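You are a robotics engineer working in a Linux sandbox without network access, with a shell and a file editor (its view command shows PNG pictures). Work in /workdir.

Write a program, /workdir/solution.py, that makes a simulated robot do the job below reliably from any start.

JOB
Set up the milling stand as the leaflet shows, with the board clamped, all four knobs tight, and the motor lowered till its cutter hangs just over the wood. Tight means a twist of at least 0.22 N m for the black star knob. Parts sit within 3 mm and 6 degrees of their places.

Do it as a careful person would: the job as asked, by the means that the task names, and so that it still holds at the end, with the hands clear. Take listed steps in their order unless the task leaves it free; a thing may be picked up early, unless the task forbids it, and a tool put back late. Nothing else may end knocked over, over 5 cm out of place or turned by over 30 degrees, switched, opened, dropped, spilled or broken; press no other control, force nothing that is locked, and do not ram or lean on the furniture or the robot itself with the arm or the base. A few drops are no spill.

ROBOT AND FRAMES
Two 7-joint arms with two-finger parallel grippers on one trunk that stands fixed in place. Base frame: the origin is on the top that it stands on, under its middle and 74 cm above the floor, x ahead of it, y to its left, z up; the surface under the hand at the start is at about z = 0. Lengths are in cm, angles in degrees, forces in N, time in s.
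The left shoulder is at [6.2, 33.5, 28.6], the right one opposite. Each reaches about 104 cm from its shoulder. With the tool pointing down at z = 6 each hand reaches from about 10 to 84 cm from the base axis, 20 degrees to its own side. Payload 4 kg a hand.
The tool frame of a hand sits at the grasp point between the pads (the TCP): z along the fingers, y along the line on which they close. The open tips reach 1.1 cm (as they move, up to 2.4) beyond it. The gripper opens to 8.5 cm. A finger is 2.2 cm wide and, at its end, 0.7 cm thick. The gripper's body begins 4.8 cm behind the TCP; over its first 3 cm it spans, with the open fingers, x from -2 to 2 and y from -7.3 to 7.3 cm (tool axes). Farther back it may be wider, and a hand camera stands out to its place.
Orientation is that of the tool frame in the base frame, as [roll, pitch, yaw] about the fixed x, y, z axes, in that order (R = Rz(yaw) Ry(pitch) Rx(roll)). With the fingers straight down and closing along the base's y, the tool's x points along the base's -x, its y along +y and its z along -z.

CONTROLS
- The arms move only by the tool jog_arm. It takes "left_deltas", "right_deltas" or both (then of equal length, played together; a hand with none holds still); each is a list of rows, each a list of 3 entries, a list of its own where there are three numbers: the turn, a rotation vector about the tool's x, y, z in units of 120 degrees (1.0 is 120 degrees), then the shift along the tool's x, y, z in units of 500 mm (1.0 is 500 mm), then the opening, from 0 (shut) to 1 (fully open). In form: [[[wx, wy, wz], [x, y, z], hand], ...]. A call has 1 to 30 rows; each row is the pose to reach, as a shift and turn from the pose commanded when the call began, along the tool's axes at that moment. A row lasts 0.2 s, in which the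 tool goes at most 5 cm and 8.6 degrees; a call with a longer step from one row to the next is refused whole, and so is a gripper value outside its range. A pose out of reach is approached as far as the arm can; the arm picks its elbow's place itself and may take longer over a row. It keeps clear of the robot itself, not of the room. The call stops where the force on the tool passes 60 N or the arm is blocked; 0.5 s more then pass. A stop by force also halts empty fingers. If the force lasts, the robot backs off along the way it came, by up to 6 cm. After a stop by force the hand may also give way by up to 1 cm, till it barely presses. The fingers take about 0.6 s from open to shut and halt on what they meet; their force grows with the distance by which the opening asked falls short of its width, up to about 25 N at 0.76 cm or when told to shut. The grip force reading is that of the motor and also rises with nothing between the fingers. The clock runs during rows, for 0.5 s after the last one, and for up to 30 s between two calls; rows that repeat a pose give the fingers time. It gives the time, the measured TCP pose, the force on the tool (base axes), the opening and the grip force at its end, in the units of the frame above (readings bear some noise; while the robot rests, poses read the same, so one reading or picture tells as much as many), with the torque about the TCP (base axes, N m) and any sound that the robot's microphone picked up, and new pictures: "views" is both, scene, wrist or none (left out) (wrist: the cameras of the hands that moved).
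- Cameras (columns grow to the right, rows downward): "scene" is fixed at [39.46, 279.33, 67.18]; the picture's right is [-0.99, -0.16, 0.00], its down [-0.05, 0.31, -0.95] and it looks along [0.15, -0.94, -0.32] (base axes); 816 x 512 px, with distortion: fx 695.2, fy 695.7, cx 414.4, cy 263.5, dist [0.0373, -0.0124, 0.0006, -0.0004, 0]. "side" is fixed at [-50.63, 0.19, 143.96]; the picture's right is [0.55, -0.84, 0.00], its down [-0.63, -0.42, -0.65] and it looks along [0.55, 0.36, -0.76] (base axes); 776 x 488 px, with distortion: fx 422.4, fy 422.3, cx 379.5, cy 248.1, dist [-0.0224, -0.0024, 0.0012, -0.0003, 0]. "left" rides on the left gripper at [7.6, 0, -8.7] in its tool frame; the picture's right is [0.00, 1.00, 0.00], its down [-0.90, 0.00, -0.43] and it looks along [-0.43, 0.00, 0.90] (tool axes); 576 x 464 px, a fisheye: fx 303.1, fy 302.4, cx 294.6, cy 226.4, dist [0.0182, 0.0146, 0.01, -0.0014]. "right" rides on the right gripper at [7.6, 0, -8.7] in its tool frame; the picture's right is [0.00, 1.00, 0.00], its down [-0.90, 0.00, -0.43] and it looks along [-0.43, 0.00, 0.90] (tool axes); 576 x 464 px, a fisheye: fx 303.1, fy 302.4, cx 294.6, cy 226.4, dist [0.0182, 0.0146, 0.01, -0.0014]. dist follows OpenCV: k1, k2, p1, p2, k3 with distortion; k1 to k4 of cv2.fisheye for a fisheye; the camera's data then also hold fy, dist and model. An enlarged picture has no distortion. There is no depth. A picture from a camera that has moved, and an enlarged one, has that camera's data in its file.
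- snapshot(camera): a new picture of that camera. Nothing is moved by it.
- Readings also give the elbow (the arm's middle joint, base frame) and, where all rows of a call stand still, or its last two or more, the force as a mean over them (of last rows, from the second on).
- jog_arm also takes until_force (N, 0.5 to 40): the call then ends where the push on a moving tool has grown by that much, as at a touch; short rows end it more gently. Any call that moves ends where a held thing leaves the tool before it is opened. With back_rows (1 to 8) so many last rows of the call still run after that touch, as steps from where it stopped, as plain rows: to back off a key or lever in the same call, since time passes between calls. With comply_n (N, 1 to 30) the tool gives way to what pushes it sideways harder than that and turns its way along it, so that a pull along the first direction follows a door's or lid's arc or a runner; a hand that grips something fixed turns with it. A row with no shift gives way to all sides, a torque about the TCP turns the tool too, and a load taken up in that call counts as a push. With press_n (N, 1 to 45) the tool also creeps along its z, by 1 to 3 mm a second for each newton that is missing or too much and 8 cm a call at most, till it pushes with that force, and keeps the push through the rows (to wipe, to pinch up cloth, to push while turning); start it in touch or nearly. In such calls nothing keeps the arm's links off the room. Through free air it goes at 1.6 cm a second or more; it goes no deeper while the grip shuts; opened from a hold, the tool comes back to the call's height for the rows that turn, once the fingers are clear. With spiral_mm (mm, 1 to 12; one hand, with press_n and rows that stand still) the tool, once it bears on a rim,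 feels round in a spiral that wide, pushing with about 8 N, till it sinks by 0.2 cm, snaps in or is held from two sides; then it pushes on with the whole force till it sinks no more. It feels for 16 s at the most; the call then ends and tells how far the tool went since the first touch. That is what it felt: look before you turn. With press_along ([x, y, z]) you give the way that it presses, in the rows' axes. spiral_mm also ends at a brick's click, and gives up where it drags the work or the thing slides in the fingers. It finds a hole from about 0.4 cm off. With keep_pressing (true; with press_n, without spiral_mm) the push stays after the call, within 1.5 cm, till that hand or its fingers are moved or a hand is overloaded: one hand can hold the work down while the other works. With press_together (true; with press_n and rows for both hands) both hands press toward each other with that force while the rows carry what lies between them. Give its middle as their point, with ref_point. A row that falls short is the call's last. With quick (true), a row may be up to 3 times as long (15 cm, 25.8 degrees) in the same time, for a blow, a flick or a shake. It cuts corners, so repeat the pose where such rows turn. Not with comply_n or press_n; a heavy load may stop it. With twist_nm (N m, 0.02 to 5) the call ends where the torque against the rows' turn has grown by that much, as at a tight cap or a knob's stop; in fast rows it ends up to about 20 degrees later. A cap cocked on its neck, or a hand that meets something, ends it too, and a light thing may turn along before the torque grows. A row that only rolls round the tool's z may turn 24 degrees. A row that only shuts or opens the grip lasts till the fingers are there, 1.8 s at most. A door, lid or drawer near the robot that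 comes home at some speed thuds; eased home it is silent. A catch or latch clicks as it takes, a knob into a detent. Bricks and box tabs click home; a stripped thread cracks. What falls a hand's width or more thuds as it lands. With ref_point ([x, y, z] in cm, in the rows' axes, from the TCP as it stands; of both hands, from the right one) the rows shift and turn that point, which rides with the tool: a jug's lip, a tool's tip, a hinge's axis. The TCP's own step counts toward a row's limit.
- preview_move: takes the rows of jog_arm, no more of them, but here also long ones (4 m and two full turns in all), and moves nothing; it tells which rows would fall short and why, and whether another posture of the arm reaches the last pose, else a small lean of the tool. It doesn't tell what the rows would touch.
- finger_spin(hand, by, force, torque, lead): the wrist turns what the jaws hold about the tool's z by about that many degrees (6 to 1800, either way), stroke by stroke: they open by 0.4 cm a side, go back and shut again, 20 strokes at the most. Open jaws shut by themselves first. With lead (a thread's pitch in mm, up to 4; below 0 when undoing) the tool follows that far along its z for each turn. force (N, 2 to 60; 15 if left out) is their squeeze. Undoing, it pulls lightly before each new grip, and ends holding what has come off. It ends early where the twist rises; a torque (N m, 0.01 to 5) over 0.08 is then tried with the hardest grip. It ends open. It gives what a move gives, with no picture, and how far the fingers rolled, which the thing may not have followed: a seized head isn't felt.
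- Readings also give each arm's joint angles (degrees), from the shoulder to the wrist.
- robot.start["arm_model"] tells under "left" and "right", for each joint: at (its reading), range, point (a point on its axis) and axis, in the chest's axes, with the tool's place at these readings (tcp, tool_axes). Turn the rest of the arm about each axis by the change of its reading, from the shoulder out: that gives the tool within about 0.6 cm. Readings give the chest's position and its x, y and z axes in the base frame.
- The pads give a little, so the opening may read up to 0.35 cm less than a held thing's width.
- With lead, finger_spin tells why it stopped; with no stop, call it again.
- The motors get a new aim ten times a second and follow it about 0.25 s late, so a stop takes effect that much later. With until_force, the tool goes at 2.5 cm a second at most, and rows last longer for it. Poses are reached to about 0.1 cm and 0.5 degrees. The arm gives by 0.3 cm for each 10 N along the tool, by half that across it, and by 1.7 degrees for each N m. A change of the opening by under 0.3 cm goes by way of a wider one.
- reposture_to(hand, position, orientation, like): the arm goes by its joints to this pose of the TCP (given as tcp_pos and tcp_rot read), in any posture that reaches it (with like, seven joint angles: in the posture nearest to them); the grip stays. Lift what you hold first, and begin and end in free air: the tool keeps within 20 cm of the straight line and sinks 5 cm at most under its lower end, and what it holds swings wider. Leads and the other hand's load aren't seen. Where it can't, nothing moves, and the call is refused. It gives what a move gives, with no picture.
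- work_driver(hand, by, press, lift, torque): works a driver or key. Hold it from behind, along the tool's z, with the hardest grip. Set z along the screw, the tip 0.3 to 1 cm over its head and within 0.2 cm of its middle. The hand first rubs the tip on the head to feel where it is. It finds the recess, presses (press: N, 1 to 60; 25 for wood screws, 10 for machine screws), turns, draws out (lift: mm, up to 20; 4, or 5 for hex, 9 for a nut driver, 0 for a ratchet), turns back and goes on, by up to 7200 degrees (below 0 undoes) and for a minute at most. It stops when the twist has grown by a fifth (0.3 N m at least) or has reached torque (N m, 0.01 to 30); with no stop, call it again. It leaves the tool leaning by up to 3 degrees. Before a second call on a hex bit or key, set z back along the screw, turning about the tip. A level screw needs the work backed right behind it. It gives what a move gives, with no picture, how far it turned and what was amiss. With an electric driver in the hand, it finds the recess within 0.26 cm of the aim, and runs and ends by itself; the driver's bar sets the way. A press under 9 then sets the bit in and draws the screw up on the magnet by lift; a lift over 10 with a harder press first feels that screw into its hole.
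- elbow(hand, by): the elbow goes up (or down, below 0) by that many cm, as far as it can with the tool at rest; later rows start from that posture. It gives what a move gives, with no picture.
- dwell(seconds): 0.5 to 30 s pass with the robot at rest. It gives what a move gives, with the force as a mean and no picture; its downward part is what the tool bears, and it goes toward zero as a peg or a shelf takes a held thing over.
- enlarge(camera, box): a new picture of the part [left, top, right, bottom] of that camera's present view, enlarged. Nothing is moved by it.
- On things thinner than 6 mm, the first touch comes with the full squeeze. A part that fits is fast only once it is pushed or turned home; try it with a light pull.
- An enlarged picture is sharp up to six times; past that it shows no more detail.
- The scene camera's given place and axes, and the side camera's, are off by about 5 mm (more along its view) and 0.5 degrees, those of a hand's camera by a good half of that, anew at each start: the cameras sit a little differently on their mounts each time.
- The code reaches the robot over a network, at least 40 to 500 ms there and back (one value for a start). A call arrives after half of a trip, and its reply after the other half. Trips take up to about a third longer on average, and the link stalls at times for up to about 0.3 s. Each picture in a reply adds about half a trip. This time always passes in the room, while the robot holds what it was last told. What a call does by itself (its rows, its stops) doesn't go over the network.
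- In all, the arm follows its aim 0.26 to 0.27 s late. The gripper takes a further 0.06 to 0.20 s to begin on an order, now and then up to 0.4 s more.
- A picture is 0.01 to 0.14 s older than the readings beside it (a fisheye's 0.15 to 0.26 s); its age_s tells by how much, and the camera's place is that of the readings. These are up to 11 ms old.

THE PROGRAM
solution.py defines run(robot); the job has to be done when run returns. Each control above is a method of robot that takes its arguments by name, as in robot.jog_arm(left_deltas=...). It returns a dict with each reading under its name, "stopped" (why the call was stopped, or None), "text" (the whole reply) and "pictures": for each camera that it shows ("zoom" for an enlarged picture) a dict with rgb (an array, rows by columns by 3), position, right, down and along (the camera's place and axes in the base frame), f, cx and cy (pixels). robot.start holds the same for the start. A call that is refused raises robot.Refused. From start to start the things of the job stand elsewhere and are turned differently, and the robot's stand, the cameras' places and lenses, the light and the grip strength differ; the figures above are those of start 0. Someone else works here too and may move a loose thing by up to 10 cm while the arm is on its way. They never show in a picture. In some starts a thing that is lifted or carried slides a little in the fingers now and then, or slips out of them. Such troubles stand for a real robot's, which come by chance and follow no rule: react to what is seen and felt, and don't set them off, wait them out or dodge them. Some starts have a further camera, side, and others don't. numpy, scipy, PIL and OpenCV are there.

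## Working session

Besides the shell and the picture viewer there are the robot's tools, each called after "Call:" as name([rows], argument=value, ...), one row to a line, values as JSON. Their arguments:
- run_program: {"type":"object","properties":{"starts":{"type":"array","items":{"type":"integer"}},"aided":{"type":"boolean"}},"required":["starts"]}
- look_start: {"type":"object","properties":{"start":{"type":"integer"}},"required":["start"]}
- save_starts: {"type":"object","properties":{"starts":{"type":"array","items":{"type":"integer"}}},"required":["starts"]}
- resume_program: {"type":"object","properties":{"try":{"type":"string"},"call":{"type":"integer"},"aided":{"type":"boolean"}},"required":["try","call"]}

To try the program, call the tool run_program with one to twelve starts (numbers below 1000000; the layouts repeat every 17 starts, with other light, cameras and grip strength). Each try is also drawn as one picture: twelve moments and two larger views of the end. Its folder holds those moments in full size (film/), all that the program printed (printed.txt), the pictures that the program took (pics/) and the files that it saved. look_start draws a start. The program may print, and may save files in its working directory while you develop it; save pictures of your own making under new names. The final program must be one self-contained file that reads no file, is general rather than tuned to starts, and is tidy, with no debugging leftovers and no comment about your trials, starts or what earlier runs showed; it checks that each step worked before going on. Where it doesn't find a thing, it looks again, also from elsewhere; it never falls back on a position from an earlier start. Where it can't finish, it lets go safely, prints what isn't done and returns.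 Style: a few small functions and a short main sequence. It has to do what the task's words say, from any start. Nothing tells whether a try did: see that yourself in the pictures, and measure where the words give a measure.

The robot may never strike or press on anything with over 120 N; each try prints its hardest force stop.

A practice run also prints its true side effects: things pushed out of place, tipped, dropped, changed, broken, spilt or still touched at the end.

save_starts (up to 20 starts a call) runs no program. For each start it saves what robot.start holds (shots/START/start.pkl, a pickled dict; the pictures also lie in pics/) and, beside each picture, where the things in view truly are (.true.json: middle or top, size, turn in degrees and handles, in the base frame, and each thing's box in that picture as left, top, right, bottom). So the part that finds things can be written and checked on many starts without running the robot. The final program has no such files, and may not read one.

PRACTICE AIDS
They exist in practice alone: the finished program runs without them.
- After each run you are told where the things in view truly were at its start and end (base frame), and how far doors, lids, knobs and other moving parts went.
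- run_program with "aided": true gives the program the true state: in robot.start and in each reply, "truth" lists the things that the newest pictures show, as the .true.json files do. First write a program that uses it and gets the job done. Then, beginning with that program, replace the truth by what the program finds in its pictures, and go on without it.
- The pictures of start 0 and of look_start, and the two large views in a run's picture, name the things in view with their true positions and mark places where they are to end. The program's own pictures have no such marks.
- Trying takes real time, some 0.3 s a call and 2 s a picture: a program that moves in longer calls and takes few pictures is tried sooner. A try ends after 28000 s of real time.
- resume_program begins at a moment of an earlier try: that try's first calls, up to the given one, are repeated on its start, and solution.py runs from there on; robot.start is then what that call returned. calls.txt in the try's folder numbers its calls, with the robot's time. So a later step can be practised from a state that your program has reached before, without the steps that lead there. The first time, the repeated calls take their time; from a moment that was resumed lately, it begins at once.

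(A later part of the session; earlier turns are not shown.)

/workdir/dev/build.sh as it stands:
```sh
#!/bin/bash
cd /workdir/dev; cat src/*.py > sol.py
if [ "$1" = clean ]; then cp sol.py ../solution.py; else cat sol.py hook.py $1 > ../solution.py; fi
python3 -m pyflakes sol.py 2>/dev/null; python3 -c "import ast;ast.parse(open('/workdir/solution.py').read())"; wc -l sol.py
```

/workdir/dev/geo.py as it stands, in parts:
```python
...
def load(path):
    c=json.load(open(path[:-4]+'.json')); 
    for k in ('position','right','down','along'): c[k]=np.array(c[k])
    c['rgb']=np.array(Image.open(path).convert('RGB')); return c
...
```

View /workdir/start0/pics/000_scene.png

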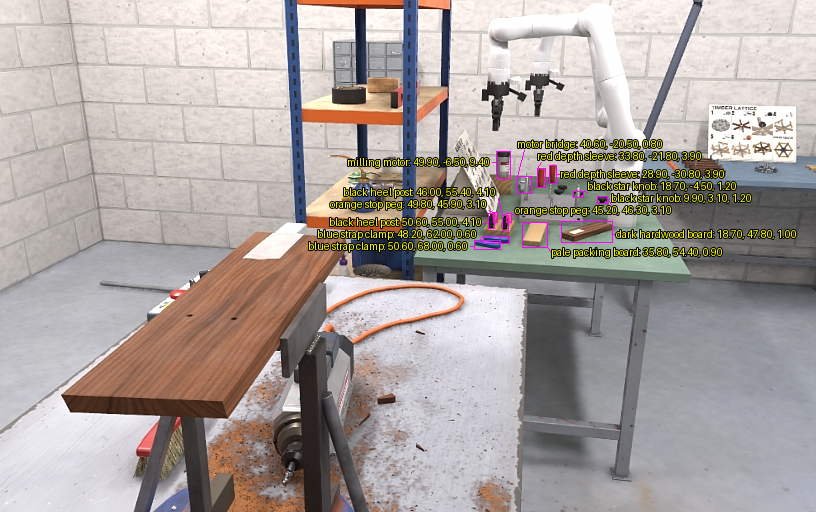

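```bash
cd /workdir/dev; ./build.sh; python3 - <<'E'
import pickle
for s in range(17):
    st=pickle.load(open(f'/workdir/shots/{s}/start.pkl','rb'))
    print(s,{k:(v['rgb'].shape[:2],round(v['f']),v.get('model')) for k,v in st['pictures'].items() if k in('left','right')},st['left_tcp_pos'],st['right_tcp_pos'],st['chest position'])
E
```

```text
680 sol.py
0 {'right': ((464, 576), 303, 'fisheye'), 'left': ((464, 576), 303, 'fisheye')} [51.23, 37.9, 33.64] [37.49, -3.35, 33.68] [-0.01, -0.0, 28.6]
1 {'right': ((464, 576), 303, 'fisheye'), 'left': ((464, 576), 303, 'fisheye')} [33.35, 31.67, 37.79] [37.61, -1.78, 38.46] [-0.01, 0.01, 28.56]
2 {'right': ((464, 576), 303, 'fisheye'), 'left': ((464, 576), 303, 'fisheye')} [33.5, 17.16, 37.16] [36.84, -7.69, 34.11] [0.0, 0.01, 28.59]
3 {'right': ((464, 576), 303, 'fisheye'), 'left': ((464, 576), 303, 'fisheye')} [45.24, -8.29, 34.33] [43.52, -45.13, 37.98] [0.01, -0.0, 28.58]
4 {'right': ((464, 576), 303, 'fisheye'), 'left': ((464, 576), 303, 'fisheye')} [45.6, -6.07, 38.95] [44.06, -44.62, 35.08] [-0.01, 0.01, 28.58]
5 {'right': ((464, 576), 303, 'fisheye'), 'left': ((464, 576), 303, 'fisheye')} [45.34, 45.36, 29.52] [37.59, -1.08, 33.22] [0.0, -0.02, 28.59]
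6 {'right': ((464, 576), 303, 'fisheye'), 'left': ((464, 576), 303, 'fisheye')} [45.55, -6.19, 37.0] [42.93, -45.7, 37.33] [-0.0, -0.02, 28.56]
7 {'right': ((464, 576), 303, 'fisheye'), 'left': ((464, 576), 303, 'fisheye')} [53.74, -8.13, 30.95] [38.59, -44.11, 36.76] [0.01, -0.01, 28.58]
8 {'right': ((464, 576), 303, 'fisheye'), 'left': ((464, 576), 303, 'fisheye')} [41.34, 50.24, 33.1] [46.0, 0.05, 35.88] [-0.01, -0.01, 28.58]
9 {'right': ((464, 576), 303, 'fisheye'), 'left': ((464, 576), 303, 'fisheye')} [42.4, 46.9, 29.78] [37.52, 2.71, 35.18] [-0.01, 0.0, 28.59]
10 {'right': ((464, 576), 303, 'fisheye'), 'left': ((464, 576), 303, 'fisheye')} [54.08, -5.32, 32.76] [50.27, -52.05, 30.26] [-0.01, -0.01, 28.6]
11 {'right': ((464, 576), 303, 'fisheye'), 'left': ((464, 576), 303, 'fisheye')} [36.9, 7.32, 38.16] [47.59, -26.29, 31.02] [-0.0, 0.02, 28.59]
12 {'right': ((464, 576), 303, 'fisheye'), 'left': ((464, 576), 303, 'fisheye')} [44.51, 11.48, 31.01] [37.0, -27.29, 38.64] [-0.02, 0.0, 28.6]
13 {'right': ((464, 576), 303, 'fisheye'), 'left': ((464, 576), 303, 'fisheye')} [38.89, 53.75, 32.54] [37.55, 2.26, 33.37] [0.0, 0.01, 28.57]
14 {'right': ((464, 576), 303, 'fisheye'), 'left': ((464, 576), 303, 'fisheye')} [45.09, -8.98, 30.89] [45.91, -53.43, 34.74] [0.0, 0.0, 28.59]
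15 {'right': ((464, 576), 303, 'fisheye'), 'left': ((464, 576), 303, 'fisheye')} [53.64, 8.72, 31.55] [46.12, -28.75, 30.89] [-0.0, 0.0, 28.57]
16 {'right': ((464, 576), 303, 'fisheye'), 'left': ((464, 576), 303, 'fisheye')} [43.76, 47.85, 37.53] [53.6, -8.92, 29.88] [0.01, 0.01, 28.58]
```

Call:
run_program(starts=[1,2,3,4,5,6,7,8,9,10,11,12], aided=true)

```text
start 1: the program ran to its end; ended at 84 s after 25 calls; force stops 0; side effects: none; picture: runs/012_start1/film.png
truly, at the start (base frame, cm): orange stop peg middle [49.2, 45.4, 3.1], turned -92.0 degrees; orange stop peg middle [53.8, 45.2, 3.1], turned -92.0 degrees; orange stop peg middle [49.3, 50.0, 3.1], turned -92.0 degrees; orange stop peg middle [53.9, 49.8, 3.1], turned -92.0 degrees; pale packing board middle [32.8, 53.2, 0.9], turned -93.0 degrees; dark hardwood board middle [15.4, 55.0, 1.0], turned -108.0 degrees; black heel post middle [49.5, 54.6, 4.1], turned -92.0 degrees; blue strap clamp middle [52.2, 61.8, 0.6], turned -12.0 degrees; red depth sleeve middle [24.1, -21.3, 3.9], turned -119.0 degrees; black heel post middle [54.1, 54.4, 4.1], turned -92.0 degrees; blue strap clamp middle [38.8, 72.3, 0.6], turned 6.0 degrees; red depth sleeve middle [32.5, -21.7, 3.9], turned -75.0 degrees; motor bridge middle [41.9, -19.5, 0.8], turned -90.0 degrees; milling motor middle [54.5, -8.5, 9.4], turned -119.0 degrees; black star knob middle [17.0, -5.6, 1.2], turned 97.0 degrees; black star knob middle [23.9, -8.2, 1.2], turned 90.0 degrees
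truly, at the end (base frame, cm): orange stop peg middle [49.2, 45.4, 3.1], turned -92.0 degrees; orange stop peg middle [53.8, 45.2, 3.1], turned -92.0 degrees; orange stop peg middle [49.3, 50.0, 3.1], turned -92.0 degrees; orange stop peg middle [53.9, 49.8, 3.1], turned -92.0 degrees; pale packing board middle [32.8, 53.2, 0.9], turned -93.0 degrees; dark hardwood board middle [15.4, 55.0, 1.0], turned -108.0 degrees; black heel post middle [49.5, 54.6, 4.1], turned -92.0 degrees; blue strap clamp middle [52.2, 61.8, 0.6], turned -12.0 degrees; red depth sleeve middle [24.1, -21.3, 3.9], turned -119.0 degrees; black heel post middle [54.1, 54.4, 4.1], turned -92.0 degrees; blue strap clamp middle [38.8, 72.3, 0.6], turned 6.0 degrees; red depth sleeve middle [32.5, -21.7, 3.9], turned -75.0 degrees; motor bridge middle [41.9, -19.5, 0.8], turned -90.0 degrees; milling motor middle [54.5, -8.5, 9.4], turned -119.0 degrees; black star knob middle [17.0, -5.6, 1.2], turned 97.0 degrees; black star knob middle [23.9, -8.2, 1.2], turned 90.0 degrees
wall 103 cpu 9

start 2: the program ran to its end; ended at 75 s after 27 calls; force stops 0; side effects: none; picture: runs/012_start2/film.png
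truly, at the start (base frame, cm): orange stop peg middle [46.1, 36.6, 3.1], turned -90.0 degrees; orange stop peg middle [50.7, 36.6, 3.1], turned -90.0 degrees; orange stop peg middle [46.1, 41.2, 3.1], turned -90.0 degrees; orange stop peg middle [50.7, 41.2, 3.1], turned -90.0 degrees; pale packing board middle [35.2, 45.8, 0.9], turned -97.0 degrees; dark hardwood board middle [18.6, 45.6, 1.0], turned -81.0 degrees; black heel post middle [46.1, 45.8, 4.1], turned -90.0 degrees; blue strap clamp middle [51.0, 51.8, 0.6], turned -10.0 degrees; red depth sleeve middle [13.0, -25.8, 3.9], turned -111.0 degrees; black heel post middle [50.7, 45.8, 4.1], turned -90.0 degrees; blue strap clamp middle [50.3, 59.3, 0.6], turned -4.0 degrees; red depth sleeve middle [26.0, -31.1, 3.9], turned -52.0 degrees; motor bridge middle [37.8, -28.7, 0.8], turned -91.0 degrees; milling motor middle [47.8, -19.8, 9.4], turned -100.0 degrees; black star knob middle [21.9, -16.7, 1.2], turned 104.0 degrees; black star knob middle [25.7, -23.8, 1.2], turned 86.0 degrees
truly, at the end (base frame, cm): orange stop peg middle [46.1, 36.6, 3.1], turned -90.0 degrees; orange stop peg middle [50.7, 36.6, 3.1], turned -90.0 degrees; orange stop peg middle [46.1, 41.2, 3.1], turned -90.0 degrees; orange stop peg middle [50.7, 41.2, 3.1], turned -90.0 degrees; pale packing board middle [35.2, 45.8, 0.9], turned -97.0 degrees; dark hardwood board middle [18.6, 45.6, 1.0], turned -81.0 degrees; black heel post middle [46.1, 45.8, 4.1], turned -90.0 degrees; blue strap clamp middle [51.0, 51.8, 0.6], turned -10.0 degrees; red depth sleeve middle [13.0, -25.8, 3.9], turned -111.0 degrees; black heel post middle [50.7, 45.8, 4.1], turned -90.0 degrees; blue strap clamp middle [50.3, 59.3, 0.6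], turned -4.0 degrees; red depth sleeve middle [26.0, -31.1, 3.9], turned -52.0 degrees; motor bridge middle [37.8, -28.7, 0.8], turned -91.0 degrees; milling motor middle [47.8, -19.8, 9.4], turned -100.0 degrees; black star knob middle [21.9, -16.7, 1.2], turned 104.0 degrees; black star knob middle [25.7, -23.8, 1.2], turned 86.0 degrees
wall 90 cpu 9

start 3: the program ran to its end; ended at 80 s after 30 calls; force stops 0; side effects: none; picture: runs/012_start3/film.png
truly, at the start (base frame, cm): orange stop peg middle [43.0, 5.2, 3.1], turned -88.0 degrees; orange stop peg middle [47.6, 5.3, 3.1], turned -88.0 degrees; orange stop peg middle [42.9, 9.8, 3.1], turned -88.0 degrees; orange stop peg middle [47.5, 9.9, 3.1], turned -88.0 degrees; pale packing board middle [32.3, 13.7, 0.9], turned -91.0 degrees; dark hardwood board middle [18.2, 4.3, 1.0], turned -118.0 degrees; black heel post middle [42.8, 14.4, 4.1], turned -88.0 degrees; blue strap clamp middle [56.6, 15.3, 0.6], turned -8.0 degrees; red depth sleeve middle [14.6, -54.6, 3.9], turned -84.0 degrees; black heel post middle [47.4, 14.5, 4.1], turned -88.0 degrees; blue strap clamp middle [52.9, 23.6, 0.6], turned 20.0 degrees; red depth sleeve middle [15.0, -60.9, 3.9], turned -61.0 degrees; motor bridge middle [39.0, -57.0, 0.8], turned -92.0 degrees; milling motor middle [48.9, -51.7, 9.4], turned -106.0 degrees; black star knob middle [16.7, -45.7, 1.2], turned 120.0 degrees; black star knob middle [23.3, -55.5, 1.2], turned 118.0 degrees
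truly, at the end (base frame, cm): orange stop peg middle [43.0, 5.2, 3.1], turned -88.0 degrees; orange stop peg middle [47.6, 5.3, 3.1], turned -88.0 degrees; orange stop peg middle [42.9, 9.8, 3.1], turned -88.0 degrees; orange stop peg middle [47.5, 9.9, 3.1], turned -88.0 degrees; pale packing board middle [32.3, 13.7, 0.9], turned -91.0 degrees; dark hardwood board middle [18.2, 4.3, 1.0], turned -118.0 degrees; black heel post middle [42.8, 14.4, 4.1], turned -88.0 degrees; blue strap clamp middle [56.6, 15.3, 0.6], turned -8.0 degrees; red depth sleeve middle [14.6, -54.6, 3.9], turned -84.0 degrees; black heel post middle [47.4, 14.5, 4.1], turned -88.0 degrees; blue strap clamp middle [52.9, 23.6, 0.6], turned 20.0 degrees; red depth sleeve middle [15.0, -60.9, 3.9], turned -61.0 degrees; motor bridge middle [39.0, -57.0, 0.8], turned -92.0 degrees; milling motor middle [48.9, -51.7, 9.4], turned -106.0 degrees; black star knob middle [16.7, -45.7, 1.2], turned 120.0 degrees; black star knob middle [23.3, -55.5, 1.2], turned 118.0 degrees
wall 103 cpu 11

start 4: the program ran to its end; ended at 78 s after 26 calls; force stops 0; side effects: none; picture: runs/012_start4/film.png
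truly, at the start (base frame, cm): orange stop peg middle [45.7, 15.5, 3.1], turned -95.0 degrees; orange stop peg middle [50.3, 15.2, 3.1], turned -95.0 degrees; orange stop peg middle [46.0, 20.1, 3.1], turned -95.0 degrees; orange stop peg middle [50.6, 19.7, 3.1], turned -95.0 degrees; pale packing board middle [32.2, 24.7, 0.9], turned -88.0 degrees; dark hardwood board middle [15.1, 16.1, 1.0], turned -95.0 degrees; black heel post middle [46.4, 24.7, 4.1], turned -95.0 degrees; blue strap clamp middle [45.1, 30.6, 0.6], turned 4.0 degrees; red depth sleeve middle [33.0, -49.2, 3.9], turned -86.0 degrees; black heel post middle [51.0, 24.3, 4.1], turned -95.0 degrees; blue strap clamp middle [52.2, 38.0, 0.6], turned 31.0 degrees; red depth sleeve middle [22.7, -58.2, 3.9], turned -83.0 degrees; motor bridge middle [41.5, -48.1, 0.8], turned -89.0 degrees; milling motor middle [52.4, -39.8, 9.4], turned -96.0 degrees; black star knob middle [13.5, -24.2, 1.2], turned 58.0 degrees; black star knob middle [15.9, -40.7, 1.2], turned 114.0 degrees
truly, at the end (base frame, cm): orange stop peg middle [45.7, 15.5, 3.1], turned -95.0 degrees; orange stop peg middle [50.3, 15.2, 3.1], turned -95.0 degrees; orange stop peg middle [46.0, 20.1, 3.1], turned -95.0 degrees; orange stop peg middle [50.6, 19.7, 3.1], turned -95.0 degrees; pale packing board middle [32.2, 24.7, 0.9], turned -88.0 degrees; dark hardwood board middle [15.1, 16.1, 1.0], turned -95.0 degrees; black heel post middle [46.4, 24.7, 4.1], turned -95.0 degrees; blue strap clamp middle [45.1, 30.6, 0.6], turned 4.0 degrees; red depth sleeve middle [33.0, -49.2, 3.9], turned -86.0 degrees; black heel post middle [51.0, 24.3, 4.1], turned -95.0 degrees; blue strap clamp middle [52.2, 38.0, 0.6], turned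 31.0 degrees; red depth sleeve middle [22.7, -58.2, 3.9], turned -83.0 degrees; motor bridge middle [41.5, -48.1, 0.8], turned -89.0 degrees; milling motor middle [52.4, -39.8, 9.4], turned -96.0 degrees; black star knob middle [13.5, -24.2, 1.2], turned 58.0 degrees; black star knob middle [15.9, -40.7, 1.2], turned 114.0 degrees
wall 98 cpu 9

start 5: the program ran to its end; ended at 75 s after 27 calls; force stops 0; side effects: none; picture: runs/012_start5/film.png
truly, at the start (base frame, cm): orange stop peg middle [43.5, 45.9, 3.1], turned -92.0 degrees; orange stop peg middle [48.1, 45.8, 3.1], turned -92.0 degrees; orange stop peg middle [43.6, 50.5, 3.1], turned -92.0 degrees; orange stop peg middle [48.2, 50.4, 3.1], turned -92.0 degrees; pale packing board middle [34.3, 56.5, 0.9], turned -95.0 degrees; dark hardwood board middle [18.2, 53.9, 1.0], turned -114.0 degrees; black heel post middle [43.8, 55.1, 4.1], turned -92.0 degrees; blue strap clamp middle [46.0, 61.5, 0.6], turned -3.0 degrees; red depth sleeve middle [17.7, -10.5, 3.9], turned -126.0 degrees; black heel post middle [48.4, 55.0, 4.1], turned -92.0 degrees; blue strap clamp middle [56.2, 64.8, 0.6], turned 13.0 degrees; red depth sleeve middle [25.0, -20.6, 3.9], turned -76.0 degrees; motor bridge middle [38.2, -17.0, 0.8], turned -90.0 degrees; milling motor middle [47.9, -10.0, 9.4], turned -85.0 degrees; black star knob middle [16.0, 1.4, 1.2], turned 86.0 degrees; black star knob middle [25.1, -11.6, 1.2], turned 74.0 degrees
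truly, at the end (base frame, cm): orange stop peg middle [43.5, 45.9, 3.1], turned -92.0 degrees; orange stop peg middle [48.1, 45.8, 3.1], turned -92.0 degrees; orange stop peg middle [43.6, 50.5, 3.1], turned -92.0 degrees; orange stop peg middle [48.2, 50.4, 3.1], turned -92.0 degrees; pale packing board middle [34.3, 56.5, 0.9], turned -95.0 degrees; dark hardwood board middle [18.2, 53.9, 1.0], turned -114.0 degrees; black heel post middle [43.8, 55.1, 4.1], turned -92.0 degrees; blue strap clamp middle [46.0, 61.5, 0.6], turned -3.0 degrees; red depth sleeve middle [17.7, -10.5, 3.9], turned -126.0 degrees; black heel post middle [48.4, 55.0, 4.1], turned -92.0 degrees; blue strap clamp middle [56.2, 64.8, 0.6], turned 13.0 degrees; red depth sleeve middle [25.0, -20.6, 3.9], turned -76.0 degrees; motor bridge middle [38.2, -17.0, 0.8], turned -90.0 degrees; milling motor middle [47.9, -10.0, 9.4], turned -85.0 degrees; black star knob middle [16.0, 1.4, 1.2], turned 86.0 degrees; black star knob middle [25.1, -11.6, 1.2], turned 74.0 degrees
wall 100 cpu 9

start 6: the program ran to its end; ended at 80 s after 30 calls; force stops 0; side effects: none; picture: runs/012_start6/film.png
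truly, at the start (base frame, cm): orange stop peg middle [43.5, 6.7, 3.1], turned -96.0 degrees; orange stop peg middle [48.1, 6.2, 3.1], turned -96.0 degrees; orange stop peg middle [44.0, 11.3, 3.1], turned -96.0 degrees; orange stop peg middle [48.5, 10.8, 3.1], turned -96.0 degrees; pale packing board middle [33.5, 12.9, 0.9], turned -93.0 degrees; dark hardwood board middle [13.4, 8.5, 1.0], turned -115.0 degrees; black heel post middle [44.4, 15.8, 4.1], turned -96.0 degrees; blue strap clamp middle [57.1, 11.6, 0.6], turned -22.0 degrees; red depth sleeve middle [27.1, -60.9, 3.9], turned -125.0 degrees; black heel post middle [49.0, 15.4, 4.1], turned -96.0 degrees; blue strap clamp middle [47.8, 31.2, 0.6], turned -28.0 degrees; red depth sleeve middle [31.9, -70.4, 3.9], turned -76.0 degrees; motor bridge middle [39.0, -57.7, 0.8], turned -90.0 degrees; milling motor middle [49.1, -50.6, 9.4], turned -81.0 degrees; black star knob middle [19.5, -43.0, 1.2], turned 93.0 degrees; black star knob middle [16.5, -52.3, 1.2], turned 105.0 degrees
truly, at the end (base frame, cm): orange stop peg middle [43.5, 6.7, 3.1], turned -96.0 degrees; orange stop peg middle [48.1, 6.2, 3.1], turned -96.0 degrees; orange stop peg middle [44.0, 11.3, 3.1], turned -96.0 degrees; orange stop peg middle [48.5, 10.8, 3.1], turned -96.0 degrees; pale packing board middle [33.5, 12.9, 0.9], turned -93.0 degrees; dark hardwood board middle [13.4, 8.5, 1.0], turned -115.0 degrees; black heel post middle [44.4, 15.8, 4.1], turned -96.0 degrees; blue strap clamp middle [57.1, 11.6, 0.6], turned -22.0 degrees; red depth sleeve middle [27.1, -60.9, 3.9], turned -125.0 degrees; black heel post middle [49.0, 15.4, 4.1], turned -96.0 degrees; blue strap clamp middle [47.8, 31.2, 0.6], turned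 -28.0 degrees; red depth sleeve middle [31.9, -70.4, 3.9], turned -76.0 degrees; motor bridge middle [39.0, -57.7, 0.8], turned -90.0 degrees; milling motor middle [49.1, -50.6, 9.4], turned -81.0 degrees; black star knob middle [19.5, -43.0, 1.2], turned 93.0 degrees; black star knob middle [16.5, -52.3, 1.2], turned 105.0 degrees
wall 104 cpu 11

start 7: the program ran to its end; ended at 94 s after 32 calls; force stops 0; side effects: none; picture: runs/012_start7/film.png
truly, at the start (base frame, cm): orange stop peg middle [49.8, 5.4, 3.1], turned -72.0 degrees; orange stop peg middle [54.2, 6.9, 3.1], turned -72.0 degrees; orange stop peg middle [48.4, 9.8, 3.1], turned -72.0 degrees; orange stop peg middle [52.7, 11.3, 3.1], turned -72.0 degrees; pale packing board middle [34.4, 15.1, 0.9], turned -88.0 degrees; dark hardwood board middle [17.9, 5.9, 1.0], turned -114.0 degrees; black heel post middle [46.9, 14.2, 4.1], turned -72.0 degrees; blue strap clamp middle [43.4, 22.1, 0.6], turned -4.0 degrees; red depth sleeve middle [13.2, -55.1, 3.9], turned -79.0 degrees; black heel post middle [51.3, 15.6, 4.1], turned -72.0 degrees; blue strap clamp middle [48.0, 30.1, 0.6], turned -10.0 degrees; red depth sleeve middle [15.7, -68.3, 3.9], turned -89.0 degrees; motor bridge middle [40.3, -58.5, 0.8], turned -87.0 degrees; milling motor middle [50.5, -47.8, 9.4], turned -97.0 degrees; black star knob middle [13.1, -38.7, 1.2], turned 71.0 degrees; black star knob middle [22.8, -55.2, 1.2], turned 125.0 degrees
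truly, at the end (base frame, cm): orange stop peg middle [49.8, 5.4, 3.1], turned -72.0 degrees; orange stop peg middle [54.2, 6.9, 3.1], turned -72.0 degrees; orange stop peg middle [48.4, 9.8, 3.1], turned -72.0 degrees; orange stop peg middle [52.7, 11.3, 3.1], turned -72.0 degrees; pale packing board middle [34.4, 15.1, 0.9], turned -88.0 degrees; dark hardwood board middle [17.9, 5.9, 1.0], turned -114.0 degrees; black heel post middle [46.9, 14.2, 4.1], turned -72.0 degrees; blue strap clamp middle [43.4, 22.1, 0.6], turned -4.0 degrees; red depth sleeve middle [13.2, -55.1, 3.9], turned -79.0 degrees; black heel post middle [51.3, 15.6, 4.1], turned -72.0 degrees; blue strap clamp middle [48.0, 30.1, 0.6], turned -10.0 degrees; red depth sleeve middle [15.7, -68.3, 3.9], turned -89.0 degrees; motor bridge middle [40.3, -58.5, 0.8], turned -87.0 degrees; milling motor middle [50.5, -47.8, 9.4], turned -97.0 degrees; black star knob middle [13.1, -38.7, 1.2], turned 71.0 degrees; black star knob middle [22.8, -55.2, 1.2], turned 125.0 degrees
wall 106 cpu 11

start 8: the program ran to its end; ended at 75 s after 31 calls; force stops 0; side effects: none; picture: runs/012_start8/film.png
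truly, at the start (base frame, cm): orange stop peg middle [44.3, 46.0, 3.1], turned -88.0 degrees; orange stop peg middle [48.9, 46.2, 3.1], turned -88.0 degrees; orange stop peg middle [44.2, 50.6, 3.1], turned -88.0 degrees; orange stop peg middle [48.8, 50.8, 3.1], turned -88.0 degrees; pale packing board middle [32.5, 53.0, 0.9], turned -92.0 degrees; dark hardwood board middle [12.0, 51.2, 1.0], turned -80.0 degrees; black heel post middle [44.0, 55.2, 4.1], turned -88.0 degrees; blue strap clamp middle [58.0, 56.7, 0.6], turned -7.0 degrees; red depth sleeve middle [11.1, -9.9, 3.9], turned -86.0 degrees; black heel post middle [48.6, 55.4, 4.1], turned -88.0 degrees; blue strap clamp middle [58.9, 62.2, 0.6], turned 9.0 degrees; red depth sleeve middle [15.2, -29.8, 3.9], turned -83.0 degrees; motor bridge middle [40.3, -17.0, 0.8], turned -91.0 degrees; milling motor middle [50.9, -11.5, 9.4], turned -73.0 degrees; black star knob middle [12.8, -3.8, 1.2], turned 54.0 degrees; black star knob middle [18.5, -15.6, 1.2], turned 59.0 degrees
truly, at the end (base frame, cm): orange stop peg middle [44.3, 46.0, 3.1], turned -88.0 degrees; orange stop peg middle [48.9, 46.2, 3.1], turned -88.0 degrees; orange stop peg middle [44.2, 50.6, 3.1], turned -88.0 degrees; orange stop peg middle [48.8, 50.8, 3.1], turned -88.0 degrees; pale packing board middle [32.5, 53.0, 0.9], turned -92.0 degrees; dark hardwood board middle [12.0, 51.2, 1.0], turned -80.0 degrees; black heel post middle [44.0, 55.2, 4.1], turned -88.0 degrees; blue strap clamp middle [58.0, 56.7, 0.6], turned -7.0 degrees; red depth sleeve middle [11.1, -9.9, 3.9], turned -86.0 degrees; black heel post middle [48.6, 55.4, 4.1], turned -88.0 degrees; blue strap clamp middle [58.9, 62.2, 0.6], turned 9.0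 degrees; red depth sleeve middle [15.2, -29.8, 3.9], turned -83.0 degrees; motor bridge middle [40.3, -17.0, 0.8], turned -91.0 degrees; milling motor middle [50.9, -11.5, 9.4], turned -73.0 degrees; black star knob middle [12.8, -3.8, 1.2], turned 54.0 degrees; black star knob middle [18.5, -15.6, 1.2], turned 59.0 degrees
wall 109 cpu 9

start 9: the program ran to its end; ended at 76 s after 31 calls; force stops 0; side effects: none; picture: runs/012_start9/film.png
truly, at the start (base frame, cm): orange stop peg middle [41.7, 43.7, 3.1], turned -89.0 degrees; orange stop peg middle [46.3, 43.8, 3.1], turned -89.0 degrees; orange stop peg middle [41.6, 48.3, 3.1], turned -89.0 degrees; orange stop peg middle [46.2, 48.4, 3.1], turned -89.0 degrees; pale packing board middle [33.0, 55.3, 0.9], turned -93.0 degrees; dark hardwood board middle [15.5, 49.5, 1.0], turned -109.0 degrees; black heel post middle [41.5, 52.9, 4.1], turned -89.0 degrees; blue strap clamp middle [46.7, 61.3, 0.6], turned 28.0 degrees; red depth sleeve middle [10.3, -8.0, 3.9], turned -82.0 degrees; black heel post middle [46.1, 53.0, 4.1], turned -89.0 degrees; blue strap clamp middle [39.8, 72.5, 0.6], turned -1.0 degrees; red depth sleeve middle [15.6, -25.6, 3.9], turned -120.0 degrees; motor bridge middle [40.8, -19.9, 0.8], turned -94.0 degrees; milling motor middle [50.6, -11.1, 9.4], turned -93.0 degrees; black star knob middle [16.0, -0.6, 1.2], turned 101.0 degrees; black star knob middle [18.1, -11.4, 1.2], turned 123.0 degrees
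truly, at the end (base frame, cm): orange stop peg middle [41.7, 43.7, 3.1], turned -89.0 degrees; orange stop peg middle [46.3, 43.8, 3.1], turned -89.0 degrees; orange stop peg middle [41.6, 48.3, 3.1], turned -89.0 degrees; orange stop peg middle [46.2, 48.4, 3.1], turned -89.0 degrees; pale packing board middle [33.0, 55.3, 0.9], turned -93.0 degrees; dark hardwood board middle [15.5, 49.5, 1.0], turned -109.0 degrees; black heel post middle [41.5, 52.9, 4.1], turned -89.0 degrees; blue strap clamp middle [46.7, 61.3, 0.6], turned 28.0 degrees; red depth sleeve middle [10.3, -8.0, 3.9], turned -82.0 degrees; black heel post middle [46.1, 53.0, 4.1], turned -89.0 degrees; blue strap clamp middle [39.8, 72.5, 0.6], turned -1.0 degrees; red depth sleeve middle [15.6, -25.6, 3.9], turned -120.0 degrees; motor bridge middle [40.8, -19.9, 0.8], turned -94.0 degrees; milling motor middle [50.6, -11.1, 9.4], turned -93.0 degrees; black star knob middle [16.0, -0.6, 1.2], turned 101.0 degrees; black star knob middle [18.1, -11.4, 1.2], turned 123.0 degrees
wall 100 cpu 11

start 10: the program ran to its end; ended at 79 s after 29 calls; force stops 0; side effects: none; picture: runs/012_start10/film.png
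truly, at the start (base frame, cm): orange stop peg middle [40.9, 13.2, 3.1], turned -96.0 degrees; orange stop peg middle [45.5, 12.7, 3.1], turned -96.0 degrees; orange stop peg middle [41.4, 17.7, 3.1], turned -96.0 degrees; orange stop peg middle [46.0, 17.3, 3.1], turned -96.0 degrees; pale packing board middle [33.4, 25.6, 0.9], turned -87.0 degrees; dark hardwood board middle [15.8, 13.5, 1.0], turned -114.0 degrees; black heel post middle [41.9, 22.3, 4.1], turned -96.0 degrees; blue strap clamp middle [44.3, 30.1, 0.6], turned 3.0 degrees; red depth sleeve middle [16.4, -42.3, 3.9], turned -84.0 degrees; black heel post middle [46.4, 21.8, 4.1], turned -96.0 degrees; blue strap clamp middle [39.3, 42.5, 0.6], turned 7.0 degrees; red depth sleeve middle [14.3, -52.3, 3.9], turned -103.0 degrees; motor bridge middle [38.2, -47.0, 0.8], turned -90.0 degrees; milling motor middle [48.4, -41.5, 9.4], turned -56.0 degrees; black star knob middle [20.1, -33.8, 1.2], turned 92.0 degrees; black star knob middle [24.5, -43.0, 1.2], turned 119.0 degrees
truly, at the end (base frame, cm): orange stop peg middle [40.9, 13.2, 3.1], turned -96.0 degrees; orange stop peg middle [45.5, 12.7, 3.1], turned -96.0 degrees; orange stop peg middle [41.4, 17.7, 3.1], turned -96.0 degrees; orange stop peg middle [46.0, 17.3, 3.1], turned -96.0 degrees; pale packing board middle [33.4, 25.6, 0.9], turned -87.0 degrees; dark hardwood board middle [15.8, 13.5, 1.0], turned -114.0 degrees; black heel post middle [41.9, 22.3, 4.1], turned -96.0 degrees; blue strap clamp middle [44.3, 30.1, 0.6], turned 3.0 degrees; red depth sleeve middle [16.4, -42.3, 3.9], turned -84.0 degrees; black heel post middle [46.4, 21.8, 4.1], turned -96.0 degrees; blue strap clamp middle [39.3, 42.5, 0.6], turned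 7.0 degrees; red depth sleeve middle [14.3, -52.3, 3.9], turned -103.0 degrees; motor bridge middle [38.2, -47.0, 0.8], turned -90.0 degrees; milling motor middle [48.4, -41.5, 9.4], turned -56.0 degrees; black star knob middle [20.1, -33.8, 1.2], turned 92.0 degrees; black star knob middle [24.5, -43.0, 1.2], turned 119.0 degrees
wall 102 cpu 9

start 11: the program ran to its end; ended at 86 s after 28 calls; force stops 0; side effects: none; picture: runs/012_start11/film.png
truly, at the start (base frame, cm): orange stop peg middle [43.6, 26.3, 3.1], turned -96.0 degrees; orange stop peg middle [48.1, 25.9, 3.1], turned -96.0 degrees; orange stop peg middle [44.0, 30.9, 3.1], turned -96.0 degrees; orange stop peg middle [48.6, 30.5, 3.1], turned -96.0 degrees; pale packing board middle [34.0, 34.7, 0.9], turned -98.0 degrees; dark hardwood board middle [21.1, 34.9, 1.0], turned -71.0 degrees; black heel post middle [44.5, 35.5, 4.1], turned -96.0 degrees; blue strap clamp middle [46.3, 41.8, 0.6], turned -15.0 degrees; red depth sleeve middle [18.4, -38.2, 3.9], turned -113.0 degrees; black heel post middle [49.1, 35.0, 4.1], turned -96.0 degrees; blue strap clamp middle [33.7, 51.4, 0.6], turned 32.0 degrees; red depth sleeve middle [19.7, -44.6, 3.9], turned -56.0 degrees; motor bridge middle [38.2, -37.0, 0.8], turned -90.0 degrees; milling motor middle [47.7, -28.0, 9.4], turned -106.0 degrees; black star knob middle [17.4, -24.6, 1.2], turned 114.0 degrees; black star knob middle [25.6, -30.2, 1.2], turned 82.0 degrees
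truly, at the end (base frame, cm): orange stop peg middle [43.6, 26.3, 3.1], turned -96.0 degrees; orange stop peg middle [48.1, 25.9, 3.1], turned -96.0 degrees; orange stop peg middle [44.0, 30.9, 3.1], turned -96.0 degrees; orange stop peg middle [48.6, 30.5, 3.1], turned -96.0 degrees; pale packing board middle [34.0, 34.7, 0.9], turned -98.0 degrees; dark hardwood board middle [21.1, 34.9, 1.0], turned -71.0 degrees; black heel post middle [44.5, 35.5, 4.1], turned -96.0 degrees; blue strap clamp middle [46.3, 41.8, 0.6], turned -15.0 degrees; red depth sleeve middle [18.4, -38.2, 3.9], turned -113.0 degrees; black heel post middle [49.1, 35.0, 4.1], turned -96.0 degrees; blue strap clamp middle [33.7, 51.4, 0.6], turned 32.0 degrees; red depth sleeve middle [19.7, -44.6, 3.9], turned -56.0 degrees; motor bridge middle [38.2, -37.0, 0.8], turned -90.0 degrees; milling motor middle [47.7, -28.0, 9.4], turned -106.0 degrees; black star knob middle [17.4, -24.6, 1.2], turned 114.0 degrees; black star knob middle [25.6, -30.2, 1.2], turned 82.0 degrees
wall 104 cpu 10

start 12: the program ran to its end; ended at 87 s after 27 calls; force stops 0; side effects: none; picture: runs/012_start12/film.png
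truly, at the start (base frame, cm): orange stop peg middle [44.7, 25.0, 3.1], turned -92.0 degrees; orange stop peg middle [49.3, 24.9, 3.1], turned -92.0 degrees; orange stop peg middle [44.8, 29.6, 3.1], turned -92.0 degrees; orange stop peg middle [49.4, 29.5, 3.1], turned -92.0 degrees; pale packing board middle [32.9, 38.9, 0.9], turned -86.0 degrees; dark hardwood board middle [16.0, 33.7, 1.0], turned -88.0 degrees; black heel post middle [44.9, 34.2, 4.1], turned -92.0 degrees; blue strap clamp middle [46.1, 41.2, 0.6], turned -3.0 degrees; red depth sleeve middle [23.2, -40.5, 3.9], turned -69.0 degrees; black heel post middle [49.5, 34.1, 4.1], turned -92.0 degrees; blue strap clamp middle [46.9, 50.8, 0.6], turned 10.0 degrees; red depth sleeve middle [21.4, -45.8, 3.9], turned -120.0 degrees; motor bridge middle [38.8, -37.8, 0.8], turned -92.0 degrees; milling motor middle [48.9, -32.6, 9.4], turned -68.0 degrees; black star knob middle [10.5, -14.0, 1.2], turned 94.0 degrees; black star knob middle [20.5, -26.4, 1.2], turned 116.0 degrees
truly, at the end (base frame, cm): orange stop peg middle [44.7, 25.0, 3.1], turned -92.0 degrees; orange stop peg middle [49.3, 24.9, 3.1], turned -92.0 degrees; orange stop peg middle [44.8, 29.6, 3.1], turned -92.0 degrees; orange stop peg middle [49.4, 29.5, 3.1], turned -92.0 degrees; pale packing board middle [32.9, 38.9, 0.9], turned -86.0 degrees; dark hardwood board middle [16.0, 33.7, 1.0], turned -88.0 degrees; black heel post middle [44.9, 34.2, 4.1], turned -92.0 degrees; blue strap clamp middle [46.1, 41.2, 0.6], turned -3.0 degrees; red depth sleeve middle [23.2, -40.5, 3.9], turned -69.0 degrees; black heel post middle [49.5, 34.1, 4.1], turned -92.0 degrees; blue strap clamp middle [46.9, 50.8, 0.6], turned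 10.0 degrees; red depth sleeve middle [21.4, -45.8, 3.9], turned -120.0 degrees; motor bridge middle [38.8, -37.8, 0.8], turned -92.0 degrees; milling motor middle [48.9, -32.6, 9.4], turned -68.0 degrees; black star knob middle [10.5, -14.0, 1.2], turned 94.0 degrees; black star knob middle [20.5, -26.4, 1.2], turned 116.0 degrees
wall 108 cpu 10
```

```bash
cd /workdir; ls runs/012_start1 runs/012_start1/* | head -60; for s in 1 2 3 4 5 6 7 8 9 10 11 12; do f=$(find runs/012_start$s -name log.txt); echo == $s; grep '^#\|!!' $f | cut -c1-200; done; cut -c1-220 $(find runs/012_start7 -name log.txt)
```

```text
runs/012_start1/calls.txt
runs/012_start1/film.png
runs/012_start1/log.txt
runs/012_start1/printed.txt
runs/012_start1/solution.py
runs/012_start1/v003.pkl
runs/012_start1/v005.pkl
runs/012_start1/v007.pkl
runs/012_start1/v009.pkl
runs/012_start1/v011.pkl
runs/012_start1/v013.pkl
runs/012_start1/v017.pkl
runs/012_start1/v019.pkl
runs/012_start1/v021.pkl
runs/012_start1/v023.pkl
runs/012_start1/v025.pkl

runs/012_start1:
calls.txt
film
film.png
log.txt
pics
printed.txt
solution.py
v003.pkl
v005.pkl
v007.pkl
v009.pkl
v011.pkl
v013.pkl
v017.pkl
v019.pkl
v021.pkl
v023.pkl
v025.pkl

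runs/012_start1/film:
00_0s.png
01_9s.png
02_17s.png
03_24s.png
04_31s.png
05_37s.png
06_52s.png
07_58s.png
08_66s.png
09_73s.png
10_80s.png
11_84s.png

runs/012_start1/pics:
000_left.json
000_left.png
000_right.json
000_right.png
000_scene.json
000_scene.png
000_side.json
000_side.png
== 1
# search base plate 1.04 [30.67, 20.43, 0.0] hd -0.3 lean 0.0  (0.4s)
# calibrate left [30.51, 20.02, 0.0] hd -0.2 lean 0.0 mount [ 0.33 -0.22 -0.18] [-0.1   0.13 -0.03] (27.7s)
# calibrate right [30.52, 19.92, 0.0] hd 0.3 lean 0.0 mount [ 0.11  0.1  -0.06] [0.11 0.09 0.08] (29.5s)
== 2
# search base plate 0.98 [30.44, 10.19, 0.0] hd -0.1 lean 0.0  (0.5s)
# calibrate left [30.5, 10.02, 0.0] hd -0.1 lean 0.0 mount [-0.1   0.06 -0.06] [0.29 0.18 0.08] (19.1s)
# calibrate right [30.56, 10.13, 0.0] hd 0.0 lean 0.0 mount [ 0.18 -0.08  0.2 ] [-0.17 -0.23 -0.16] (30.4s)
== 3
# search base plate 0.60 [30.41, -19.76, 0.0] hd -0.3 lean 0.0  (2.7s)
# calibrate left [30.48, -20.0, 0.0] hd -0.3 lean 0.0 mount [ 0.13 -0.06 -0.06] [0.15 0.08 0.08] (23.0s)
# calibrate right [30.51, -20.05, 0.0] hd -0.0 lean 0.0 mount [-0.16 -0.12  0.2 ] [ 0.26 -0.35 -0.04] (31.9s)
== 4
# search base plate 1.04 [30.4, -9.7, -0.0] hd -0.0 lean 0.0  (1.4s)
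# calibrate left [30.4, -10.02, -0.0] hd -0.1 lean 0.0 mount [ 0.11 -0.05 -0.11] [0.09 0.16 0.04] (30.2s)
# calibrate right [30.51, -9.94, -0.0] hd 0.1 lean 0.0 mount [-0.31  0.06  0.04] [ 0.11 -0.34 -0.09] (23.9s)
== 5
# search base plate 0.92 [30.54, 20.2, 0.0] hd -0.1 lean 0.0  (0.5s)
# calibrate left [30.53, 19.91, 0.0] hd -0.0 lean 0.0 mount [ 0.12 -0.18  0.08] [0.11 0.14 0.06] (27.2s)
# calibrate right [30.47, 19.98, 0.0] hd -0.1 lean 0.0 mount [ 0.17 -0.08 -0.61] [ 0.26 -0.06  0.02] (29.3s)
== 6
# search base plate 0.71 [30.75, -20.11, 0.0] hd 0.1 lean 0.0  (4.7s)
# calibrate left [30.52, -20.01, 0.0] hd 0.3 lean 0.0 mount [ 0.32  0.06 -0.03] [-0.19 -0.31 -0.13] (29.7s)
# calibrate right [30.45, -19.98, 0.0] hd 0.3 lean 0.0 mount [-0.1  -0.01  0.35] [ 0.25 -0.22 -0.11] (24.3s)
== 7
# search base plate 0.70 [30.57, -20.18, 0.0] hd -0.4 lean 0.0  (2.0s)
# calibrate left [30.49, -19.91, 0.0] hd -0.1 lean 0.0 mount [-0.02  0.07  0.17] [-0.12  0.02  0.04] (29.4s)
# calibrate right [30.52, -20.01, 0.0] hd -0.3 lean 0.0 mount [-0.01  0.05  0.47] [0.02 0.07 0.08] (25.9s)
== 8
# search base plate 1.03 [30.36, 19.74, 0.0] hd -179.8 lean 0.0  (0.6s)
# calibrate left [30.44, 20.01, 0.0] hd 0.1 lean 0.0 mount [-0.1   0.2  -0.03] [ 0.02 -0.14 -0.05] (26.5s)
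# calibrate right [30.52, 20.06, 0.0] hd 0.2 lean 0.0 mount [-0.04 -0.05  0.2 ] [ 0.13 -0.41  0.  ] (29.2s)
== 9
# search base plate 0.65 [30.71, 19.41, 0.0] hd 0.1 lean 0.0  (2.5s)
# calibrate left [30.49, 19.95, 0.0] hd 0.1 lean 0.0 mount [-0.01  0.    0.71] [-0.1  -0.37 -0.22] (19.7s)
# calibrate right [30.52, 20.08, 0.0] hd 0.0 lean 0.0 mount [ 0.19 -0.3   0.53] [-0.13 -0.11 -0.05] (31.6s)
== 10
# search base plate 1.05 [30.42, -10.21, 0.0] hd 0.2 lean 0.0  (0.5s)
# calibrate left [30.45, -9.88, 0.0] hd 0.0 lean 0.0 mount [-0.21  0.17  0.  ] [ 0.16 -0.15 -0.03] (26.6s)
# calibrate right [30.48, -9.99, 0.0] hd -0.3 lean 0.0 mount [-0.15  0.12  0.44] [ 0.02 -0.01 -0.03] (27.9s)
== 11
# search base plate 1.02 [30.52, 0.44, 0.0] hd -0.2 lean 0.0  (1.3s)
# calibrate left [30.51, 0.05, 0.0] hd -0.2 lean 0.0 mount [ 0.32 -0.03 -0.12] [ 0.22 -0.02 -0.07] (31.8s)
# calibrate right [30.44, 0.04, 0.0] hd -0.3 lean 0.0 mount [-0.13  0.29 -0.26] [ 0.17 -0.1  -0.03] (27.5s)
== 12
# search base plate 0.87 [30.69, -0.13, 0.0] hd 0.0 lean 0.0  (0.6s)
# calibrate left [30.52, -0.06, 0.0] hd 0.2 lean 0.0 mount [0.28 0.07 0.28] [ 0.07 -0.23 -0.14] (21.9s)
# calibrate right [30.46, -0.06, 0.0] hd 0.0 lean 0.0 mount [0.07 0.17 0.3 ] [ 0.05 -0.28 -0.11] (35.7s)
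1 10s r rep  [14.04, -63.26, 36.92] [180.0, 0.1, -74.8] F [-0.9, 0.0, -0.3] M [-0.02, -0.02, -0.02] w 8.52 [-38, -1, 37, 96, 0, 85, 0]
2 11s l jog  [53.11, -7.86, 34.07] [-179.9, 0.1, -180.0] F [1.2, -0.6, -0.5] M [0.0, 0.02, 0.03] w 8.52 [39, 50, -5, 21, 4, 107, 138]
3 19s l rep  [27.68, 6.88, 34.05] [-180.0, 0.0, -40.2] F [-0.5, -0.6, 0.5] M [0.04, -0.01, 0.01] w 8.52 [51, 4, 1, 96, 0, 79, -9]
4 21s l jog  [27.69, 6.91, 29.9] [-180.0, 0.1, -40.2] F [0.1, -0.8, 0.5] M [-0.01, -0.01, -0.02] w 8.52 [51, 5, 1, 102, 0, 72, -9]
5 view left f 289.1
# search base plate 0.70 [30.57, -20.18, 0.0] hd -0.4 lean 0.0  (2.0s)
6 29s l rep  [27.75, -21.25, 28.96] [-179.8, -0.1, 19.9] F [0.3, 0.4, -0.3] M [0.01, 0.01, 0.02] w 8.52 [69, 40, 2, 51, -1, 88, -87]
7 view left f 338.8
8 35s l rep  [29.08, -17.61, 21.02] [-179.9, 0.1, -59.8] F [0.6, -0.2, 0.1] M [-0.04, 0.04, 0.02] w 8.52 [64, 38, -1, 70, 0, 71, -6]
9 view left f 265.0
10 41s l rep  [32.87, -18.2, 24.97] [-179.9, -0.1, -139.8] F [1.2, -0.4, 0.1] M [-0.01, 0.01, 0.0] w 8.52 [61, 39, 0, 59, 0, 80, 77]
11 view left f 301.0
# calibrate left [30.49, -19.91, 0.0] hd -0.1 lean 0.0 mount [-0.02  0.07  0.17] [-0.12  0.02  0.04] (29.4s)
12 44s l jog  [32.9, -18.23, 33.08] [-179.9, -0.1, -139.7] F [-0.5, -0.1, 0.1] M [0.0, 0.01, 0.02] w 8.52 [61, 39, -1, 46, 0, 94, 77]
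13 50s l rep  [39.18, 16.83, 33.02] [-180.0, -0.2, -20.1] F [-0.1, 0.2, 0.5] M [-0.02, 0.03, 0.0] w 8.52 [28, 8, 3, 93, 0, 78, -5]
14 51s l jog  [39.18, 16.93, 26.88] [-180.0, 0.0, -20.1] F [0.4, 0.9, 0.3] M [0.01, -0.01, 0.0] w 8.52 [24, 10, 0, 101, 0, 67, -5]
15 view left f 266.8
16 55s l rep  [19.63, 17.75, 27.0] [179.9, -0.2, -40.0] F [0.5, 0.0, 0.6] M [0.0, 0.01, 0.0] w 8.52 [47, -12, 0, 124, 0, 67, -7]
17 view left f 266.8
18 62s l rep  [14.09, 63.24, 36.95] [179.8, 0.0, 74.7] F [0.8, 0.9, -0.8] M [-0.01, -0.03, 0.01] w 8.52 [-53, 0, 21, 95, 0, 85, 0]
19 67s r rep  [31.06, -23.14, 29.03] [-179.9, 0.2, 99.9] F [1.3, 0.0, -0.4] M [0.01, -0.03, 0.0] w 8.52 [20, -3, 0, 113, 0, 70, 78]
20 view right f 341.1
21 74s r rep  [27.75, -21.22, 21.01] [179.9, 0.0, 20.1] F [-0.5, -0.2, 0.3] M [-0.03, 0.0, 0.02] w 8.52 [20, 0, -7, 127, 0, 53, -8]
22 view right f 265.0
23 80s r rep  [28.32, -18.27, 25.02] [-180.0, 0.0, -40.0] F [-0.8, -0.2, -0.4] M [-0.01, -0.02, 0.0] w 8.52 [22, -1, -10, 119, 0, 62, -72]
24 view right f 303.1
# calibrate right [30.52, -20.01, 0.0] hd -0.3 lean 0.0 mount [-0.01  0.05  0.47] [0.02 0.07 0.08] (25.9s)
25 82s r jog  [28.22, -18.31, 29.87] [-179.9, 0.0, -39.9] F [1.2, 0.7, -0.6] M [-0.05, -0.05, -0.02] w 8.52 [21, -4, -10, 112, 0, 71, -71]
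26 87s r rep  [39.65, -54.27, 29.98] [-180.0, 0.1, -40.0] F [0.4, -0.1, 0.2] M [0.0, -0.01, 0.01] w 8.52 [-29, 13, 3, 92, 0, 74, -6]
27 88s r jog  [39.72, -54.28, 27.0] [-180.0, 0.1, -40.0] F [-0.5, -0.3, 0.1] M [-0.05, 0.05, 0.02] w 8.52 [-31, 14, 1, 96, 0, 68, -7]
28 view right f 268.6
29 90s r jog  [39.77, -54.29, 29.06] [-180.0, -0.1, -39.9] F [-0.3, 0.5, -1.0] M [0.02, -0.01, -0.01] w 8.52 [-31, 13, 1, 93, 0, 72, -7]
30 92s r rep  [20.46, -53.59, 29.01] [-179.8, 0.0, -59.9] F [0.6, -1.0, -0.3] M [0.02, 0.04, -0.04] w 8.52 [-55, -6, 0, 115, 0, 70, -4]
31 93s r jog  [20.39, -53.5, 26.82] [-179.8, 0.1, -60.2] F [0.6, 0.0, 0.2] M [-0.03, -0.01, 0.01] w 8.52 [-55, -5, 0, 118, 0, 66, -4]
32 view right f 266.8
```

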